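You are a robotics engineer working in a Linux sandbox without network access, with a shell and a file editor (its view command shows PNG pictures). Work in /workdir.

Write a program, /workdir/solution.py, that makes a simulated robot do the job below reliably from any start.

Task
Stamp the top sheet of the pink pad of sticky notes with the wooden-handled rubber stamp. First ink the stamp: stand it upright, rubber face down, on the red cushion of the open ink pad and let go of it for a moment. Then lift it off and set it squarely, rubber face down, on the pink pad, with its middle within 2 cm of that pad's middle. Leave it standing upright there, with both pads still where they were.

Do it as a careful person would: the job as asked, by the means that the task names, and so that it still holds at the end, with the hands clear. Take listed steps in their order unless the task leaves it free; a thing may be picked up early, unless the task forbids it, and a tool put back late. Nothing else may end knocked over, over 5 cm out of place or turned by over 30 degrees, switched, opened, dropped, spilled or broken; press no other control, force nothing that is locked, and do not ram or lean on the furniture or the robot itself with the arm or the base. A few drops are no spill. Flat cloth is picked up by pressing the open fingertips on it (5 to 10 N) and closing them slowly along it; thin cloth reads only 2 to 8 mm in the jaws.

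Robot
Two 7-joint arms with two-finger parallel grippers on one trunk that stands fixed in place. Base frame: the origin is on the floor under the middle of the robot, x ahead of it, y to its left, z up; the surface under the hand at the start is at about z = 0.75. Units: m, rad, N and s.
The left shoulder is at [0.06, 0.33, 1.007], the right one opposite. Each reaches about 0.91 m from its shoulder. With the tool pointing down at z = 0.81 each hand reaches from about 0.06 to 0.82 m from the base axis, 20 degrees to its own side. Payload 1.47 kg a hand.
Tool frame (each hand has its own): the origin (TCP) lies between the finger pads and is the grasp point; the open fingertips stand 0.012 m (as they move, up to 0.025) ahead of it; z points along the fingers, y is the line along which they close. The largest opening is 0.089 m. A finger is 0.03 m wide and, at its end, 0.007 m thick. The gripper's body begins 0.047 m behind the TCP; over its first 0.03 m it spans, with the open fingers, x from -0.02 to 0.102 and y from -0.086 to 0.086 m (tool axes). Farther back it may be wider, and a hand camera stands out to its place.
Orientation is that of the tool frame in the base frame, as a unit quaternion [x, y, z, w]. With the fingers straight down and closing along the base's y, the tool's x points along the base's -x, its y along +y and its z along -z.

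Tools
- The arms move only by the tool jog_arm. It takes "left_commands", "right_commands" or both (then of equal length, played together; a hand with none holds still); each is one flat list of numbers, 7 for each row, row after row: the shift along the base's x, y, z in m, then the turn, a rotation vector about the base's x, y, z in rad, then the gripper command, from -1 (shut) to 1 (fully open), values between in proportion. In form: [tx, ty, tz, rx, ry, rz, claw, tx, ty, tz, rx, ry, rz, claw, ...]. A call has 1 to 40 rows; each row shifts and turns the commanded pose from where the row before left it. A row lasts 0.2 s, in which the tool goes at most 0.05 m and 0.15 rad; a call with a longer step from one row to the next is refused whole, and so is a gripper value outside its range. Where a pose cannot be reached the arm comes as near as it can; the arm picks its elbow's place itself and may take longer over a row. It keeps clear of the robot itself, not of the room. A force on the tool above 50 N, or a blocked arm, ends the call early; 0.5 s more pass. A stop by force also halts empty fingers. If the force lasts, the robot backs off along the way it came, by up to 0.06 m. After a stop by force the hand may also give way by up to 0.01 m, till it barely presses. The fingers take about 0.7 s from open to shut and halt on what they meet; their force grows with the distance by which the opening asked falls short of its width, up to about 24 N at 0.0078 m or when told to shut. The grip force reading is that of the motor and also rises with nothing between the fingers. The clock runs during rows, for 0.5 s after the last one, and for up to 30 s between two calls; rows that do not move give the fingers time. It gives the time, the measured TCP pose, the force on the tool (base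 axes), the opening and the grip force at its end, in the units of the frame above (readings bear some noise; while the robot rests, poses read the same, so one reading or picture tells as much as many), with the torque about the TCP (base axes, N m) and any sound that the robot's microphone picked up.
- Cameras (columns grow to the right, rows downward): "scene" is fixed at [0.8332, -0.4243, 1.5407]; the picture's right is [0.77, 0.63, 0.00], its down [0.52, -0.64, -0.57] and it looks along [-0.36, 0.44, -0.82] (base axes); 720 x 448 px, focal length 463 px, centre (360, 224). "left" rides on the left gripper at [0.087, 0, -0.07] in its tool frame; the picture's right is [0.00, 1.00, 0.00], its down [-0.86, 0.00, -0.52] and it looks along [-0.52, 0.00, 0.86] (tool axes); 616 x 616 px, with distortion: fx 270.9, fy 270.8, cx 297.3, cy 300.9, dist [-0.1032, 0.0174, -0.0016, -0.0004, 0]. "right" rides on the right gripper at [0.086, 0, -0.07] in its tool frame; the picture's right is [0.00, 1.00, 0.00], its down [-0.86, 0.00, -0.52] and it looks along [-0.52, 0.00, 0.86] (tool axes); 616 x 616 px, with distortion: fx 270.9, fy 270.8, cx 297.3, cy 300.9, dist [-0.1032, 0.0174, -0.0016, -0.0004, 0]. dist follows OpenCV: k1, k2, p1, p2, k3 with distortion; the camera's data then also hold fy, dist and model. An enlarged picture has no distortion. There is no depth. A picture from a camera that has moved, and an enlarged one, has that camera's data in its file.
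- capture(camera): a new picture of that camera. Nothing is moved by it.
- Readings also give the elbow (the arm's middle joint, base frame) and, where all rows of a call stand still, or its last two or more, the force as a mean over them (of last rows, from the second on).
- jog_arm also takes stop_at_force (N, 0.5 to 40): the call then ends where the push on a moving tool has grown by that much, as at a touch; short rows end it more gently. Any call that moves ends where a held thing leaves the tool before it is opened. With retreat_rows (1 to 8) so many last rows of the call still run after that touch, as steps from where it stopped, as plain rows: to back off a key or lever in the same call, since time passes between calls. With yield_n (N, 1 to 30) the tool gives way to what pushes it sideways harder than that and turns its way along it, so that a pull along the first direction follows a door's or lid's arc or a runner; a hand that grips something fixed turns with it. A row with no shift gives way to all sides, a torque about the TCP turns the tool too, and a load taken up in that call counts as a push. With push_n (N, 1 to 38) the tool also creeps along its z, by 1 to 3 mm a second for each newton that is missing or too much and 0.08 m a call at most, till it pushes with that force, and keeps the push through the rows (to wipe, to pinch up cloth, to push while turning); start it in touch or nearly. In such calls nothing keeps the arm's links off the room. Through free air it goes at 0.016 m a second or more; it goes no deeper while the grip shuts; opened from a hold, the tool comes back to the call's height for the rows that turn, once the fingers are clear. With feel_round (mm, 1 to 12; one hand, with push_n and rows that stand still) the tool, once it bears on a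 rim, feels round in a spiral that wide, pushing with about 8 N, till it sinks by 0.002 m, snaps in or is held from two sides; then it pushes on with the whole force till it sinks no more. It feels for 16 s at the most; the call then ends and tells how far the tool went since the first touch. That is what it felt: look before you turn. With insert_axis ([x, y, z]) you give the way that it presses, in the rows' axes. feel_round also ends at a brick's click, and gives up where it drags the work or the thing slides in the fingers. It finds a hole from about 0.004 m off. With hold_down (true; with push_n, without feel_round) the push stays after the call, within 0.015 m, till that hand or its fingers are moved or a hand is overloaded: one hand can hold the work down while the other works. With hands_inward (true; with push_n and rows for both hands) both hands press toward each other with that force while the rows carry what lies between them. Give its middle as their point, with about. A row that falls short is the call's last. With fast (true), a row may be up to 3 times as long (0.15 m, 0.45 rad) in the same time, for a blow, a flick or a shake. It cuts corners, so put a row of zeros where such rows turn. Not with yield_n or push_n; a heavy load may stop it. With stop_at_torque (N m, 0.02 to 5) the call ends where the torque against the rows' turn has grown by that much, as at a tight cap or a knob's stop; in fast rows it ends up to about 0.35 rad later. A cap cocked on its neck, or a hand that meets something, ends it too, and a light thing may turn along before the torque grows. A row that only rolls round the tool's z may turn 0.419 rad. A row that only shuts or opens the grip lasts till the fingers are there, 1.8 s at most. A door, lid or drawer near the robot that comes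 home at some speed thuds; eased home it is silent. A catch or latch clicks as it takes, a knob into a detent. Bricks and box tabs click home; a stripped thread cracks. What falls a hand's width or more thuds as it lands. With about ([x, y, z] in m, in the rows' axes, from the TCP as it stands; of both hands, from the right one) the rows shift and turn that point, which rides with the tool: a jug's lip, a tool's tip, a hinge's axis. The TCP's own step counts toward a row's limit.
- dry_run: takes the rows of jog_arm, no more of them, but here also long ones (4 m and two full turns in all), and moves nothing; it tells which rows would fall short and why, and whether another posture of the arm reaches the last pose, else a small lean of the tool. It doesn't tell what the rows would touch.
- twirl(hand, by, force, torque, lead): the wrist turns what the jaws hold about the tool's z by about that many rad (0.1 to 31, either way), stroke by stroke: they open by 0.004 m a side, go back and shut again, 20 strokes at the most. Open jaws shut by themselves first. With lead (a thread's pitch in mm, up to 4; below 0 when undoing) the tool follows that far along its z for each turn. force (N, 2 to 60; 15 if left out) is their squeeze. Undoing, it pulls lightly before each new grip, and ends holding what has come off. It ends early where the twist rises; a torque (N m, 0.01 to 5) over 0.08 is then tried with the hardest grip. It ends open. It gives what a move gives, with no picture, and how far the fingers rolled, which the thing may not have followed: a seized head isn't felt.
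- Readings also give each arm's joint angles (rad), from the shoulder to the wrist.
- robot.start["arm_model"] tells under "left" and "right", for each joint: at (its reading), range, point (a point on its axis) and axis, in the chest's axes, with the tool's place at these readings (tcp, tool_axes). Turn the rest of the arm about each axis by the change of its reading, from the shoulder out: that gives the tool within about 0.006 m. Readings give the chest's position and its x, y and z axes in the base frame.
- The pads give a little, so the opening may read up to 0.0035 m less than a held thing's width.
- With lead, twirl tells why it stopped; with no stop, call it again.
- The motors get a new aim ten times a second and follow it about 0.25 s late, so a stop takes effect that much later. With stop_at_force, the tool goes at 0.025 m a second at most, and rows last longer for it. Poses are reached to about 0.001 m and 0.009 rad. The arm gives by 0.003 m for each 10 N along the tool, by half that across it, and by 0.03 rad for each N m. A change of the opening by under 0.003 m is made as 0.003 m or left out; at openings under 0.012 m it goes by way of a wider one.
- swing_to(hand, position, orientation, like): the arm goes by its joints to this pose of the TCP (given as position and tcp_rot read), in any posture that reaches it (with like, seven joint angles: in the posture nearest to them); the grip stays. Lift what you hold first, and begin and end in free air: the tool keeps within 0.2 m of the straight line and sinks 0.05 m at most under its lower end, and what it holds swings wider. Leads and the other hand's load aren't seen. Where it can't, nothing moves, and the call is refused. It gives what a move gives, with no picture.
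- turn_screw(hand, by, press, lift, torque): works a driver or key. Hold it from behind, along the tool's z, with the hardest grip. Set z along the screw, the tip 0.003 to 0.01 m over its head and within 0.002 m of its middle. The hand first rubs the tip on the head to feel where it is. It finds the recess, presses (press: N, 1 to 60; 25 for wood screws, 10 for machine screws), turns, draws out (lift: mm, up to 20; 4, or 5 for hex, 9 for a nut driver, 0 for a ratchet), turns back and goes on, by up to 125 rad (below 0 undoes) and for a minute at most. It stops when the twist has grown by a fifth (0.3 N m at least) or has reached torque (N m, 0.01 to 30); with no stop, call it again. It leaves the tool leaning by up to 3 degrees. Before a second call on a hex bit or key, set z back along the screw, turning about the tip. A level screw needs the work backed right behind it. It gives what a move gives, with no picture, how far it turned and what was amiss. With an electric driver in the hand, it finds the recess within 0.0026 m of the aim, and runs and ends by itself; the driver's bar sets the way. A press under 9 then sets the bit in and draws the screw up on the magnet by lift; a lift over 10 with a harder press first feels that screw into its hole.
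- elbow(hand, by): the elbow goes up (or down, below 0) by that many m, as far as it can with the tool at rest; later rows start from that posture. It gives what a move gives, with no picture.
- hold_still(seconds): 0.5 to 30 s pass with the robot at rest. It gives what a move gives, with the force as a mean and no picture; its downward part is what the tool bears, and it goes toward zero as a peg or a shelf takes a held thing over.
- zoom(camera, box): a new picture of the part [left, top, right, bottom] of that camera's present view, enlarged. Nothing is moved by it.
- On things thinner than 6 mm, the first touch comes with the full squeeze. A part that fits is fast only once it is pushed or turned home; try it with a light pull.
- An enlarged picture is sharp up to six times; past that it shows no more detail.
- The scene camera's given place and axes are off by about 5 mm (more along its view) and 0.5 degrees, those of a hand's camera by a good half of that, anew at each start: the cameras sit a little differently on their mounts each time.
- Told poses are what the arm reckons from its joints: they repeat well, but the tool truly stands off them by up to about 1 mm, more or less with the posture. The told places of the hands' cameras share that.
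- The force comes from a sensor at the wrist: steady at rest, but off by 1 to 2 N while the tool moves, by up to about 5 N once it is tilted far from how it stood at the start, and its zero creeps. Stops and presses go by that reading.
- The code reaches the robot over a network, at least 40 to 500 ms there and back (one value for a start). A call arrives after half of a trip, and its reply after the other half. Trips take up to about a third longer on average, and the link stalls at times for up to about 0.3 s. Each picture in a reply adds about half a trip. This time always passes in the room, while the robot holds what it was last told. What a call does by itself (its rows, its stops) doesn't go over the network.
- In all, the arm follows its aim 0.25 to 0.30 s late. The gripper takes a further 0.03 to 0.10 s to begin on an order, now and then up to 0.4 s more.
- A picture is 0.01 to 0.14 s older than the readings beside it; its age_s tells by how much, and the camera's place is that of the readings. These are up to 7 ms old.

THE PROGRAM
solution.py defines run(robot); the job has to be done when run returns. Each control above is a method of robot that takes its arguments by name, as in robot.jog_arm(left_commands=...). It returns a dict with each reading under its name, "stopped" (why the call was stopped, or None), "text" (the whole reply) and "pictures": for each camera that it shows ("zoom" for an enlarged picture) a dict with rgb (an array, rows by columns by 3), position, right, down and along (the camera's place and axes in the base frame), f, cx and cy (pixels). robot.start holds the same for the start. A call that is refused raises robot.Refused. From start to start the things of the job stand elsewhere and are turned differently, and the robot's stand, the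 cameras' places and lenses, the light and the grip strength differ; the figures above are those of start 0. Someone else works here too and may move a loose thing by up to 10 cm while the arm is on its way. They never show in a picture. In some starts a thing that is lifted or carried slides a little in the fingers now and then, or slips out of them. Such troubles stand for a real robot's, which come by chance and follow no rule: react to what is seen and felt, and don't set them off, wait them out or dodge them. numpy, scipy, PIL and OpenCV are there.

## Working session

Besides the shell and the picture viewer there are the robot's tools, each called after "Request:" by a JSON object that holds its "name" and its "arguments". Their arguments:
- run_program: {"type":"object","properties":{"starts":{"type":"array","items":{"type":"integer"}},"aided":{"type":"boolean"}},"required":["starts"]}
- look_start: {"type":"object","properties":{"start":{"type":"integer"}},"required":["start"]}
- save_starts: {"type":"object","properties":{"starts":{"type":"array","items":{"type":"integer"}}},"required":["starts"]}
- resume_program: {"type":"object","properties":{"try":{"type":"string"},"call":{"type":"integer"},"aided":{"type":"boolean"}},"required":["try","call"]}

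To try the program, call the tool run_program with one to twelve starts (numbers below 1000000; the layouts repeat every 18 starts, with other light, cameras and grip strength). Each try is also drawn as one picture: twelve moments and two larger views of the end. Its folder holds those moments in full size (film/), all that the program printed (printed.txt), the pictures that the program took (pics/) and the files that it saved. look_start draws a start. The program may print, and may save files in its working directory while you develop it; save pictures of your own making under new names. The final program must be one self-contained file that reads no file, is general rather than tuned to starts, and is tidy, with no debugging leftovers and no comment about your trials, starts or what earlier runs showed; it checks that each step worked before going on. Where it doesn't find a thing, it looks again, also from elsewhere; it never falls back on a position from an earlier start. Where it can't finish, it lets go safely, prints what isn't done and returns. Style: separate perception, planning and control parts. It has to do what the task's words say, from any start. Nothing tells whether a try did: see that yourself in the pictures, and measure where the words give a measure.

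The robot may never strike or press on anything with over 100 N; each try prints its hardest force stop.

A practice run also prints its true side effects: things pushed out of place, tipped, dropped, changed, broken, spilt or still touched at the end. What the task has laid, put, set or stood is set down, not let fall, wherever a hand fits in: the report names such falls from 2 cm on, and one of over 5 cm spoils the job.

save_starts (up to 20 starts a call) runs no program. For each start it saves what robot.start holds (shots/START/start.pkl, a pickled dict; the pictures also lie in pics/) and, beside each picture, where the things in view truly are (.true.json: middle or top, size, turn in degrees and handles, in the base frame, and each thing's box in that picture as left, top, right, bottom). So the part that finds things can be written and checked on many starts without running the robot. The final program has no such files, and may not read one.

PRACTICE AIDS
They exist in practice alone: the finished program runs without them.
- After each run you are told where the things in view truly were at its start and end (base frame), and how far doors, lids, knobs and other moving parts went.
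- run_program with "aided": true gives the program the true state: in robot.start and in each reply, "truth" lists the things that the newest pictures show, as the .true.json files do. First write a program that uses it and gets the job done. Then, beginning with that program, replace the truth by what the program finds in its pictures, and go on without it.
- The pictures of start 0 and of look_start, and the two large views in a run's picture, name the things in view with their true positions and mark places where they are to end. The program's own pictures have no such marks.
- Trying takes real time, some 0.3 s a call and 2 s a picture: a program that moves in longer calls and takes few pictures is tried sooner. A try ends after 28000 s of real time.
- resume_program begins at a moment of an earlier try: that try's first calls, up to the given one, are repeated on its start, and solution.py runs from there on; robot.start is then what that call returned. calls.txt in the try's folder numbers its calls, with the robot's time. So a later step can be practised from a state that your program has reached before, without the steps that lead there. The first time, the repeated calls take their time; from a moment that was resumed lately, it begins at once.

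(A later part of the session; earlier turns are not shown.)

View /workdir/pics/m.png

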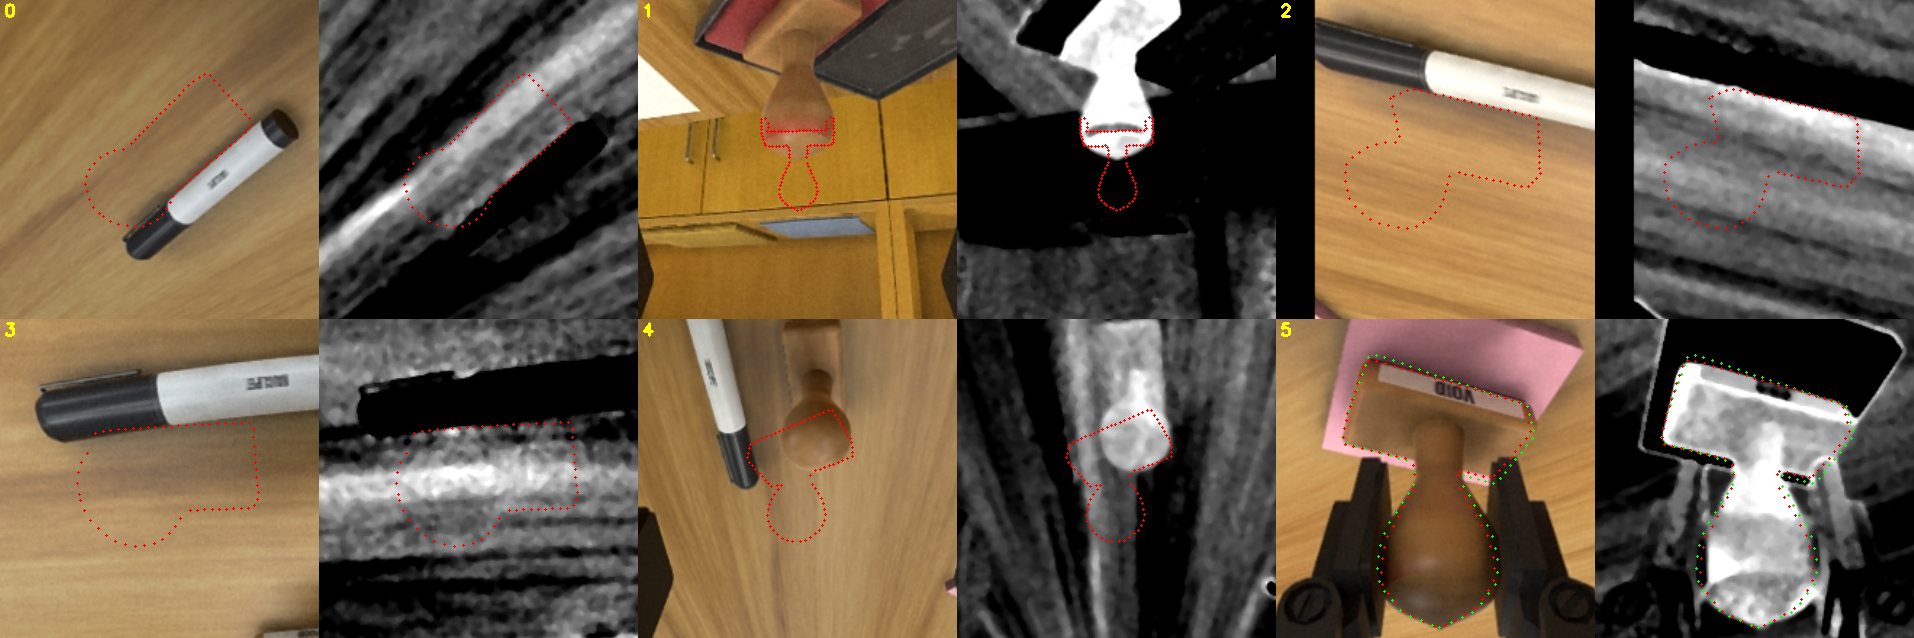

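```bash
cd /workdir && ls && cat build.sh && cat src/a_head.py && cat src/b_percept.py
```

```text
build.sh
col.py
col2.py
col3.py
col4.py
data.py
geo.py
montage.py
o1.txt
o2.txt
per.py
pics
proto.py
runs
shape.py
shots
solution.py
src
start0
t2.py
t3.py
t4.py
t5.py
t6.py
t_start.py
truth.py
vis.py
cat src/a_head.py src/b_percept.py > per.py
[ -f src/e_job.py ] && cat src/[a-e]_*.py > solution.py
true
"""Ink a rubber stamp on the ink pad, then stand it on the pink sticky notes.

Perception fits the outlines of the known shapes to colour maps of the pictures.
Planning picks the hand and a grasp that reach both ends of a carry.
Control moves the arms, and the job ties these together and checks each step.
"""
from dataclasses import dataclass

import cv2
import numpy as np
from scipy.spatial.transform import Rotation

UP = np.array([0.0, 0.0, 1.0])
TABLE_Z = 0.75


# ---------------------------------------------------------------- geometry

def unit(vectors):
    return vectors / (np.linalg.norm(vectors, axis=-1, keepdims=True) + 1e-12)


def wrap(angle, period=2 * np.pi):
    return (angle + period / 2) % period - period / 2


def about(axis, angle=1.0):
    """The matrix of a turn about an axis."""
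    return cv2.Rodrigues(np.asarray(axis, float) * angle)[0]


def turn_vector(rotation):
    return Rotation.from_matrix(rotation).as_rotvec()


def distance(a, b):
    """Horizontal distance of two points."""
    return float(np.hypot(a[0] - b[0], a[1] - b[1]))


@dataclass(eq=False)
class Pose:
    position: np.ndarray
    rotation: np.ndarray

    def __matmul__(self, other):
        return Pose(self.place(other.position), self.rotation @ other.rotation)

    def inverse(self):
        return Pose(-self.position @ self.rotation, self.rotation.T)

    def place(self, points):
        return np.asarray(points) @ self.rotation.T + self.position

    def shifted(self, by):
        return Pose(self.position + by, self.rotation)

    def turned(self, rotation, pivot):
        return Pose(pivot + rotation @ (self.position - pivot), rotation @ self.rotation)

    def axis(self, index):
        return self.rotation[:, index]

    def near(self, other, metres, radians):
        return (np.linalg.norm(self.position - other.position) <= metres
                and np.linalg.norm(turn_vector(self.rotation @ other.rotation.T)) <= radians)

    @property
    def yaw(self):
        return np.arctan2(-self.rotation[0, 1], self.rotation[1, 1])

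    @property
    def tilt(self):
        return np.arccos(np.clip(self.rotation[2, 2], -1, 1))


def standing(position, yaw):
    return Pose(np.array(position, float), about(UP, yaw))


# ---------------------------------------------------------------- perception

def slab(length, width, levels, corner=0.0):
    """Corner points of a box round the z axis, with its upright edges chamfered."""
    return np.array([[sx * (length / 2 - dx), sy * (width / 2 - corner + dx), z]
                     for sx in (-1, 1) for sy in (-1, 1) for dx in {0.0, corner} for z in levels])


def lathe(profile):
    """Points of a solid of revolution, given as (height, radius) pairs."""
    angles = np.linspace(0, 2 * np.pi, 24, endpoint=False)
    return np.array([[r * np.cos(a), r * np.sin(a), z] for z, r in profile for a in angles])


@dataclass(eq=False)
class Shape:
    """A thing as convex parts in its own frame, and the colour map that shows it."""
    name: str
    colour: str
    parts: list
    period: float           # the turn about z after which it looks the same
    spill_penalty: float    # how much its colour outside the outline counts against a pose
    label: np.ndarray = None  # corners of a patch of another colour on the side towards -y


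KNOB = np.array([0.0, 0.0, 0.061])
KNOB_WIDTH = 0.031
STAMP_FACE = slab(0.062, 0.032, [0.0])
STAMP = Shape("stamp", "wood", [
    slab(0.0605, 0.0302, [0.002, 0.015], corner=0.0015),
    lathe([(0.015, 0.009), (0.035, 0.0067)]),
    lathe([(0.035, 0.0067), (0.055, 0.0147), (0.061, 0.0154), (0.066, 0.0147), (0.072, 0.0098),
           (0.077, 0.0005)]),
], period=2 * np.pi, spill_penalty=1.0,
    label=np.array([[x, -0.015, z] for x in (-0.0245, 0.0245) for z in (0.005, 0.014)]))
CUSHION = Shape("ink cushion", "red", [slab(0.100, 0.062, [0.0])], np.pi, 3.0)
NOTES = Shape("pink pad", "pink", [slab(0.076, 0.076, [0.0])], np.pi / 2, 3.0)
OPEN_FINGER = np.array([[x, y, z] for x in (-0.0145, 0.0155) for y, z in
                        ((0.0445, 0.0105), (0.0512, 0.0105), (0.0528, -0.022), (0.0445, -0.022))])
FINGERS = Shape("open fingers", "dark", [OPEN_FINGER, OPEN_FINGER * [1, -1, 1]], 2 * np.pi, 1.0)
PAD_TOP = {CUSHION.name: TABLE_Z + 0.014, NOTES.name: TABLE_Z + 0.010}
WORK_AREA = (np.array([0.28, -0.62]), np.array([0.95, 0.36]))


def ramp(values, zero, one):
    return np.clip((values - zero) / (one - zero), 0, 1)


def share_of_peak(image, size):
    """Each value as a share of the highest near it, which keeps blur from widening a patch."""
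    return image / (cv2.dilate(image, np.ones((size, size))) + 1)


def grid(low, high, step):
    xs, ys = (np.arange(a, b + step / 2, step) for a, b in zip(low, high))
    return np.stack(np.meshgrid(xs, ys, [0.0]), axis=-1).reshape(-1, 3)


class View:
    """One picture: its camera and, for each colour of the job, a map from 0 to 1."""

    def __init__(self, picture, correction=0.0):
        self.camera = picture
        self.eye = np.asarray(picture["position"], float) + correction
        self.axes = np.array([picture["right"], picture["down"], picture["along"]], float)
        rgb = cv2.GaussianBlur(picture["rgb"].astype(np.float32), (0, 0), 0.9)
        r, g, b = rgb[..., 0], rgb[..., 1], rgb[..., 2]
        hue = np.degrees(np.arctan2(np.sqrt(3) * (g - b), 2 * r - g - b))
        saturation = (r - rgb.min(axis=2)) / (r + 1)
        red_ratio = np.log((r + 2) / (g + 2))
        # Colours are taken relative to the table's, which cancels the camera's colour cast.
        woody = (hue > 25) & (hue < 48) & (saturation > 0.28)
        redder = self._table_median(hue, woody, 38.0) - hue
        red_ratio -= self._table_median(red_ratio, woody, 0.22)
        lit = ramp(r, 20, 40)
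        rosy = ramp(redder, 18, 30) * ramp(redder, 105, 90) * lit
        red = rosy * ramp(red_ratio, 0.18, 0.3)
        pink = rosy * ramp(red_ratio, 0.28, 0.18) * ramp(saturation, 0.07, 0.13) * ramp(r, 45, 65)
        # Hue is the same in shade and in glare; the stamp is about 5 degrees redder than the table.
        wood = ramp(redder, -1, 6.5) * ramp(redder, 26, 18) * ramp(saturation, 0.18, 0.3) * lit
        self.maps = {"wood": cv2.medianBlur(wood.astype(np.float32), 5),
                     "red": red * ramp(share_of_peak((r - g) * red, 11), 0.3, 0.8),
                     "pink": pink * ramp(share_of_peak(r * pink, 41), 0.55, 0.8),
                     "dark": ramp(r / self._table_median(r, woody, 130.0), 0.75, 0.35)}

    def _table_median(self, image, woody, usual):
        values = self._sample(np.where(woody, image, np.nan), grid(*WORK_AREA, 0.005) + TABLE_Z * UP)
        values = values[np.isfinite(values)]
        return np.median(values) if len(values) > 200 else usual

    def pixels(self, points):
        """Where points show in the picture; far outside it for those out of sight."""
        local = ((points - self.eye) @ self.axes.T).astype(np.float32)
        depth = np.maximum(local[..., 2], 1e-3)
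        x, y = local[..., 0] / depth, local[..., 1] / depth
        rr = x * x + y * y
        hidden = rr > 4
        camera = self.camera
        if camera.get("dist") is not None:
            k1, k2, p1, p2, k3 = map(float, camera["dist"])
            rr = np.minimum(rr, 4)
            gain = 1 + rr * (k1 + rr * (k2 + rr * k3))
            x, y = (x * gain + 2 * p1 * x * y + p2 * (rr + 2 * x * x),
                    y * gain + 2 * p2 * x * y + p1 * (rr + 2 * y * y))
        u = camera["cx"] + camera["f"] * x
        v = camera["cy"] + camera.get("fy", camera["f"]) * y
        return np.where(hidden, -99, u).astype(np.float32), np.where(hidden, -99, v).astype(np.float32)

    def _sample(self, image, points):
        u, v = (np.ravel(c) for c in self.pixels(points))
        rows = -(-len(u) // 1024)
        u, v = (np.resize(c, (rows, 1024)) for c in (u, v))
        values = cv2.remap(image.astype(np.float32, copy=False), u, v, cv2.INTER_LINEAR,
                           borderMode=cv2.BORDER_CONSTANT, borderValue=float("nan"))
        return values.ravel()[:points.size // 3].reshape(points.shape[:-1])

    def sample(self, colour, points):
        """The colour map at these points of the room; NaN outside the picture."""
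        return self._sample(self.maps[colour], points)

    def pixel_size(self, point):
        return np.linalg.norm(point - self.eye) / self.camera["f"]


def rim(points, eye, spacing):
    """Evenly spaced points on a convex part's outline, their normals, and those of its sides."""
    rays = points - eye
    ahead = unit(rays.mean(axis=0))
    side = unit(np.cross(ahead, np.eye(3)[np.argmin(np.abs(ahead))]))
    depths = rays @ ahead
    flat = rays @ np.array([side, np.cross(ahead, side)]).T * (depths.mean() / depths)[:, None]
    order = cv2.convexHull((flat * 1000).astype(np.float32), returnPoints=False).ravel()
    order = np.append(order, order[0])
    planes = unit(np.cross(rays[order[:-1]], rays[order[1:]]))
    planes *= -np.sign(planes @ ahead)[:, None]
    way = np.append(0, np.cumsum(np.linalg.norm(np.diff(flat[order], axis=0), axis=1)))
    at = np.arange(spacing / 2, way[-1], spacing)
    samples = np.stack([np.interp(at, way, column) for column in points[order].T], axis=1)
    return samples, planes[np.searchsorted(way, at) - 1], planes


def outline(shape, pose, eye, spacing):
    """Points where the shape's colour ends as seen from the eye, with normals out of that colour."""
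    rims = [rim(pose.place(part), eye, spacing) for part in shape.parts]
    points, normals = [], []
    for index, (samples, outward, _) in enumerate(rims):
        free = np.ones(len(samples), bool)
        for other, (_, _, planes) in enumerate(rims):
            if other != index:
                free &= ((samples - eye) @ planes.T).max(axis=1) > 0.0005
        points.append(samples[free])
        normals.append(outward[free])
    if shape.label is None or unit(pose.position - eye) @ pose.axis(1) < 0.08:
        return np.vstack(points), np.vstack(normals)
    # A label that faces the eye cuts a notch out of the lower edge.
    samples, outward, _ = rim(pose.place(shape.label), eye, spacing)
    points, normals = np.vstack(points + [samples]), np.vstack(normals + [-outward])
    x, y, z = pose.inverse().place(points).T
    half_width, side, bottom = shape.label[:, 0].max(), *shape.label[0, 1:]
    kept = (np.abs(x) > half_width + 0.001) | (y > side + 0.003) | (z > bottom + 0.0005)
    return points[kept], normals[kept]


def contrast(view, shape, points, normals, gap):
    """Mean drop of the shape's colour across an outline."""
    inside = view.sample(shape.colour, points - gap * normals)
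    outside = view.sample(shape.colour, points + gap * normals)
    return np.nan_to_num(inside - shape.spill_penalty * outside).mean(axis=-1)


def find_edges(view, shape, points, normals, reach, width):
    """How far along each normal the colour drops, and by how much."""
    step = width / 3
    count = int(np.ceil(reach / step)) + 3
    offsets = np.arange(-count, count + 1) * step
    values = view.sample(shape.colour, points[:, None] + offsets[:, None] * normals[:, None])
    windows = np.lib.stride_tricks.sliding_window_view(values, 7, axis=1)
    drops = np.nan_to_num(windows @ np.array([1, 1, 1, 0, -1, -1, -1]) / 3)
    offsets = offsets[3:-3]
    best = np.argmax(drops * (1 - 0.4 * (offsets / offsets[-1]) ** 2), axis=1)
    strength = drops[np.arange(len(best)), best]
    near = np.abs(np.arange(len(offsets)) - best[:, None]) <= 2
    weights = near * np.maximum(drops - 0.5 * strength[:, None], 0) + 1e-9
    return weights @ offsets / weights.sum(axis=1), strength


@dataclass(eq=False)
class Sighting:
    pose: Pose
    score: float    # contrast along the outline, 0 to 1
    support: float  # share of the outline that has an edge on it


ON_PLANE = np.array([0.02, 0.02, 0, 0, 0, 0.5])
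FREE = np.array([0.01, 0.01, 0.006, 0.1, 0.1, 0.3])


def fit(view, shape, guess, spread=ON_PLANE):
    """Draw the outline onto the picture's edges; spread is the guess's error in x, y, z and turns."""
    pose, total = guess, np.zeros(6)
    width = max(0.0018, 2 * view.pixel_size(guess.position))
    for reach in (0.008, 0.006, 0.005, 0.004, 0.003, 0.003, 0.002, 0.002):
        points, normals = outline(shape, pose, view.eye, 0.0025)
        reach = max(reach, width)
        offsets, strength = find_edges(view, shape, points, normals, reach, width)
        pivot = pose.place(shape.parts[-1].mean(axis=0))
        slopes = np.hstack([normals, np.cross(points - pivot, normals)]) * spread
        change = np.zeros(6)
        for _ in range(3):
            misses = (offsets - slopes @ change) / (0.3 * reach)
            weights = ramp(strength, 0.12, 0.5) / (1 + misses ** 2) ** 2 / (0.6 * reach) ** 2
            weighted = slopes.T * weights
            change = np.linalg.solve(weighted @ slopes + np.eye(6), weighted @ offsets - total)
        total += change
        change = change * spread
        pose = pose.turned(about(change[3:]), pivot).shifted(change[:3])
    points, normals = outline(shape, pose, view.eye, 0.0025)
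    offsets, strength = find_edges(view, shape, points, normals, 2 * width, width)
    support = np.mean((strength > 0.2) & (np.abs(offsets) < 0.7 * width))
    return Sighting(pose, float(contrast(view, shape, points, normals, 1.2 * width)), float(support))


def search(view, shape, rests, low, high, count=3, spread=ON_PLANE):
    """The best sightings within an x-y box; rests are the poses the thing may have at x = y = 0."""
    step, tile = 0.006, 0.06
    shifts = grid(np.full(2, (step - tile) / 2), np.full(2, (tile - step) / 2), step)
    middle, reach = (low + high) / 2, np.maximum(np.ceil((high - low) / tile - 1e-6) - 1, 0) * tile / 2
    guesses = []
    for centre in grid(middle - reach, middle + reach, tile):
        if not np.nansum(view.sample(shape.colour, centre + shifts + rests[0].position)) > 2:
            continue
        for rest in rests:
            points, normals = outline(shape, rest.shifted(centre), view.eye, 0.007)
            scores = contrast(view, shape, points + shifts[:, None], normals, 0.004)
            guesses.append((scores.max(), rest.shifted(centre + shifts[scores.argmax()])))
    guesses.sort(key=lambda guess: -guess[0])
    places = []
    for score, guess in guesses:
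        if score < max(0.05, 0.5 * guesses[0][0]):
            break
        place = next((p for p in places if distance(p[0].position, guess.position) < 0.035), None)
        if place is None and len(places) < count:
            places.append([guess])
        elif place is not None and len(place) < 6:
            place.append(guess)
    sightings = [max((fit(view, shape, guess, spread) for guess in place), key=lambda s: s.score)
                 for place in places]
    return sorted(sightings, key=lambda s: -s.score)


def upright_rests(shape, height):
    return [standing(height * UP, yaw) for yaw in np.arange(0, shape.period - 0.01, np.pi / 8)]


def mount_error(view, tool):
    """How far a hand camera sits off its told place (tool axes), by where it shows the open fingers."""
    seen = fit(view, FINGERS, tool, np.array([0.005, 0.005, 0.005, 0, 0, 0]))
    return -tool.inverse().place(seen.pose.position) if seen.support > 0.6 else None
```

```bash
cd /workdir && cat proto.py && cat truth.py data.py vis.py montage.py && ls runs | head -50
```

```text
import numpy as np, pickle
from scipy.spatial.transform import Rotation as Rot
import builtins
_f=None
def print(*a):
    global _f
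    _f=_f or open('log.txt','w'); builtins.print(*a,file=_f,flush=True)
TABLE=0.75; KNOB=0.061
DOWN=Rot.from_quat([0,1,0,0]); UP=np.array([0,0,1.])
def wrap(a,p=2*np.pi): return (a+p/2)%p-p/2
def rz(a): return Rot.from_rotvec([0,0,a])
def tool(h,l): return rz(h)*Rot.from_rotvec([0,-l,0])*DOWN
def heading(R):
    y=R.apply([0,1,0]); return np.arctan2(-y[0],y[1])
class Arm:
    def __init__(s,robot,side):
        s.robot=robot; s.side=side; s.r=robot.start; s.claw=1.0
        m=robot.start['arm_model'][side]; P=np.array(m['point']); 
        s.S=P[0]+robot.start['chest position']
        s.stretch=np.linalg.norm(P[3]-P[0])+np.linalg.norm(P[4]-P[3])
        z=np.array(m['tool_axes'][2]); d=np.array(m['tcp'])-P[4]
        s.len=d@z; s.off=np.linalg.norm(d-s.len*z); s.sense=np.sign(np.array(m['axis'][6])@-z)
    @property
    def p(s): return np.array(s.r[s.side+'_position'])
    @property
    def R(s): return Rot.from_quat(s.r[s.side+'_tcp_rot'])
    def radial(s,p): return np.arctan2(p[1]-s.S[1],p[0]-s.S[0])
    def wind(s,p,R): return wrap(heading(R)-s.radial(p)-np.pi)
    def wind_now(s):
        j=s.sense*s.r[s.side+'_joint angles'][6]; return j+wrap(s.wind(s.p,s.R)-j)
    def slack(s,p,R):
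        z=R.apply(UP); d=p-s.len*z-s.S; a=d@z
        return s.stretch-np.hypot(a,np.linalg.norm(d-a*z)-s.off)
    def rows(s,way,step=0.04,turn=0.13):
        p0,R0,w0=s.p,s.R,s.wind_now(); rows=[]
        for p1,R1 in way:
            w1=s.wind(p1,R1); 
            tw=w1-w0+s.radial(p1)-s.radial(p0)
            sw=(rz(-tw)*R1*R0.inv()).as_rotvec()
            n=int(max(1,np.ceil(np.linalg.norm(p1-p0)/step),np.ceil((abs(tw)+np.linalg.norm(sw))/turn)))
            Rs=[rz(tw*i/n)*Rot.from_rotvec(sw*i/n)*R0 for i in range(n+1)]
            rows+=[[*((p1-p0)/n),*(b*a.inv()).as_rotvec(),s.claw] for a,b in zip(Rs,Rs[1:])]
            p0,R0,w0=p1,R1,w1
        return rows
    def jog(s,rows,**k):
        for i in range(0,len(rows),40):
            s.r=s.robot.jog_arm(**{s.side+'_commands':[float(v) for r in rows[i:i+40] for v in r]},**k)
            if s.r['stopped']: print('   STOP',s.r['stopped']); break
    def go(s,*way,step=0.04,turn=0.13,**k):
        s.jog(s.rows(way,step,turn),**k)
        print('   t',s.r['time'],'err',(s.p-way[-1][0]).round(4),round((s.R*way[-1][1].inv()).magnitude(),3),'j',s.r[s.side+'_joint angles'],'wind',round(s.wind_now(),2),'open',s.r[s.side+'_opening'],s.r[s.side+'_finger_force'],'F',s.r[s.side+'_contact_force'])
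    def dry(s,way):
        rows=s.rows(way,0.15,0.45)
        t=s.robot.dry_run(**{s.side+'_commands':[float(v) for r in rows for v in r]})['text']
        if 'every row' not in t: print('   dry',t[:200])
        return 'every row' in t
    def grip(s,c):
        s.claw=c; s.jog([[0]*6+[c]]); print('   grip',s.r[s.side+'_opening'],s.r[s.side+'_finger_force'])
T={}; LOG=[]
def note(r,tag,arm=None):
    for t in r['truth']:
        T['cushion' if 'top' in t and t['name']=='ink pad' else t['name']]=t
    for c,p in r['pictures'].items():
        LOG.append(dict(tag=tag,cam=p,truth={k:dict(v) for k,v in T.items()},tool=arm and (arm.p,arm.R.as_quat(),arm.r[arm.side+'_opening'])))
    st=T['rubber stamp']
    print(tag,'stamp',st['centre'],st['yaw'],st['tilt'],st['handles'],'rel',arm and (np.array(st['handles'][0])-arm.p).round(3),'cush',T['cushion']['top'],T['cushion']['yaw'],'notes',T['sticky notes']['centre'],T['sticky notes']['yaw'])
def target(name):
    t=T[name]; return np.array(t['top'] if name=='cushion' else np.array(t['centre'])+[0,0,.005]),np.radians(t['yaw']),np.pi if name=='cushion' else np.pi/2
def plan(arm,name):
    st=T['rubber stamp']; k=np.array(st['handles'][0]); g,gy,per=target(name); g=g+KNOB*UP
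    d0=wrap(gy-np.radians(st['yaw']),per); C=[]
    for d in (d0,d0-np.sign(d0)*per):
      for h in np.radians(np.arange(0,360,10)):
        for l in np.radians(np.arange(-35,36,5)):
            A,B=tool(h,l),tool(h+d,l)
            wa,wb=arm.wind(k,A),arm.wind(g,B)
            if max(abs(wa),abs(wb))>2.75 or abs(wb-wa+arm.radial(g)-arm.radial(k)-d)>1: continue
            sl=min(arm.slack(k+0.04*UP,A),arm.slack(g+0.03*UP,B))
            if sl<0.012: continue
            C.append((abs(l-0.17)*2+0.2*abs(d)+0.1*abs(wa-arm.wind_now())+30*max(0,0.05-sl),h,l,d,sl))
    C.sort()
    for c,h,l,d,sl in C[::4][:10]:
        A,B=tool(h,l),tool(h+d,l)
        print(' plan',np.degrees([h,l,d]).round(),round(sl,3))
        if arm.dry([(k-0.08*A.apply(UP),A),(k,A),(k+0.04*UP,A),(g+0.026*UP,B),(g,B),(g-0.08*B.apply(UP),B)]): return A,d
def look(robot,arm,tag):
    note(robot.capture(camera=arm.side),tag,arm)
def transfer(robot,arm,name):
    for attempt in range(3):
        A,d=plan(arm,name); k=np.array(T['rubber stamp']['handles'][0])
        arm.go((k-0.08*A.apply(UP),A)); look(robot,arm,'above')
        if np.linalg.norm(np.array(T['rubber stamp']['handles'][0])-k)>0.005: continue
        arm.go((k,A),step=0.02); look(robot,arm,'around')
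        if np.linalg.norm(np.array(T['rubber stamp']['handles'][0])-k)>0.005:
            arm.go((k-0.08*A.apply(UP),A)); continue
        arm.grip(-1)
        arm.go((np.r_[k[:2],TABLE+KNOB+0.04],A),step=0.015); look(robot,arm,'lifted')
        for i in range(3):
            if arm.r[arm.side+'_opening']<0.02: break
            g,gy,per=target(name); st=T['rubber stamp']
            d=d+wrap(gy-np.radians(st['yaw'])-d,per); B=rz(d)*arm.R; d=0
            e=np.r_[g[:2],TABLE+KNOB+0.04]
            if np.linalg.norm(e-arm.p)<0.004: break
            arm.go((e,B),step=0.025,turn=0.1); look(robot,arm,'hover')
        if arm.r[arm.side+'_opening']<0.02:
            print('LOST'); arm.grip(1); arm.go((arm.p+0.08*UP,arm.R)); look(robot,arm,'lost'); note(robot.capture(camera='scene'),'lost',arm)
            if T['rubber stamp']['tilt']>10: return False
            continue
        arm.go((g+(KNOB-0.01)*UP,B),step=0.005,stop_at_force=3); look(robot,arm,'touch')
        arm.go((arm.p-0.002*UP,B)); arm.grip(1)
        arm.go((arm.p-0.08*B.apply(UP),B),step=0.02); look(robot,arm,'released')
        return True
def run(robot):
    note(robot.start,'start')
    L,R=Arm(robot,'left'),Arm(robot,'right')
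    L.jog([[*((np.array([0.36,0.28,1.06])-L.p)/10),0,0,0,1]]*10); print(L.p,L.r['left_elbow'])
    try:
        transfer(robot,R,'cushion') and transfer(robot,R,'sticky notes')
        note(robot.capture(camera='scene'),'end',R)
    finally:
        pickle.dump(LOG,open('log.pkl','wb'))
import json,pickle,numpy as np
def truth(n):
    T={}
    for c in ('scene','left','right'):
        for t in json.load(open(f'shots/{n}/pics/000_{c}.true.json'))['things']:
            k=t['name']
            if k=='ink pad' and 'top' in t: k='cushion'
            T.setdefault(k,t)
    return T
def start(n): return pickle.load(open(f'shots/{n}/start.pkl','rb'))
if __name__=='__main__':
  for n in range(18):
    T=truth(n); s=start(n)
    st=T['rubber stamp'];c=T['cushion'];p=T['sticky notes']
    print(n,'stamp',st['centre'],st['size'],st['yaw'],st['handles'][0][2],'| cush',c['top'],c['size'],c['yaw'],'| notes',p['centre'],p['size'],p['yaw'])
    print('     L',s['left_position'],s['left_tcp_rot'],'R',s['right_position'],s['right_tcp_rot'],'chest',s['chest position'],'cam',s['pictures']['scene']['position'],s['pictures']['scene']['f'], [k for k in T if k not in('rubber stamp','cushion','sticky notes','ink pad','marker pen','order card')])
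import pickle,glob,numpy as np
from scipy.spatial.transform import Rotation as Rot
def logs(pat='runs/00[34]_*/log.pkl'):
    for f in sorted(glob.glob(pat)):
        for i,e in enumerate(pickle.load(open(f,'rb'))):
            e['name']=f.split('/')[1]+':%d:'%i+e['tag']; yield e
def stamp_pose(t):
    c=np.array(t['centre']); return c-[0,0,.039],Rot.from_euler('z',t['yaw'],degrees=True).as_matrix()
from per import *
def panel(v,sh,poses,centre,half=70,zoom=3):
    u,w=v.pixels(np.array([centre])); u,w=int(u[0]),int(w[0])
    rgb=np.clip(v.camera['rgb'][...,::-1]*1.3,0,255).astype(np.uint8); m=cv2.cvtColor((v.maps[sh.colour]*255).astype(np.uint8),cv2.COLOR_GRAY2BGR)
    A=np.array([[zoom,0,zoom*(half-u)],[0,zoom,zoom*(half-w)]],float); S=(int(2*half*zoom),)*2
    out=[cv2.warpAffine(i,A,S) for i in (rgb,m)]
    for pose,col in zip(poses,[(0,255,0),(0,0,255),(255,0,0)]):
        p,n=outline(sh,pose,v.eye,0.003); a,b=v.pixels(p)
        for x,y in zip(a,b):
            for o in out: cv2.circle(o,(int(round(zoom*(x+half-u))),int(round(zoom*(y+half-w)))),1,col,-1)
    return np.hstack(out)
import sys,cv2,numpy as np
def montage(files,out,cols,scale=1.0,labels=None):
    ims=[]
    for i,f in enumerate(files):
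        im=cv2.imread(f) if isinstance(f,str) else f
        im=cv2.resize(im,None,fx=scale,fy=scale,interpolation=cv2.INTER_AREA)
        cv2.putText(im,str(labels[i]) if labels else (f if isinstance(f,str) else str(i)),(4,16),0,0.55,(0,255,255),2)
        ims.append(im)
    h=max(i.shape[0] for i in ims); w=max(i.shape[1] for i in ims)
    rows=(len(ims)+cols-1)//cols
    M=np.zeros((rows*h,cols*w,3),np.uint8)
    for i,im in enumerate(ims):
        M[i//cols*h:i//cols*h+im.shape[0],i%cols*w:i%cols*w+im.shape[1]]=im
    cv2.imwrite(out,M)
if __name__=='__main__':
    montage(sys.argv[4:],sys.argv[1],int(sys.argv[2]),float(sys.argv[3]))
002_start0
003_start0
003_start14
003_start3
004_start1
004_start10
004_start11
004_start12
004_start13
004_start2
004_start4
004_start5
004_start6
004_start7
004_start8
004_start9
```

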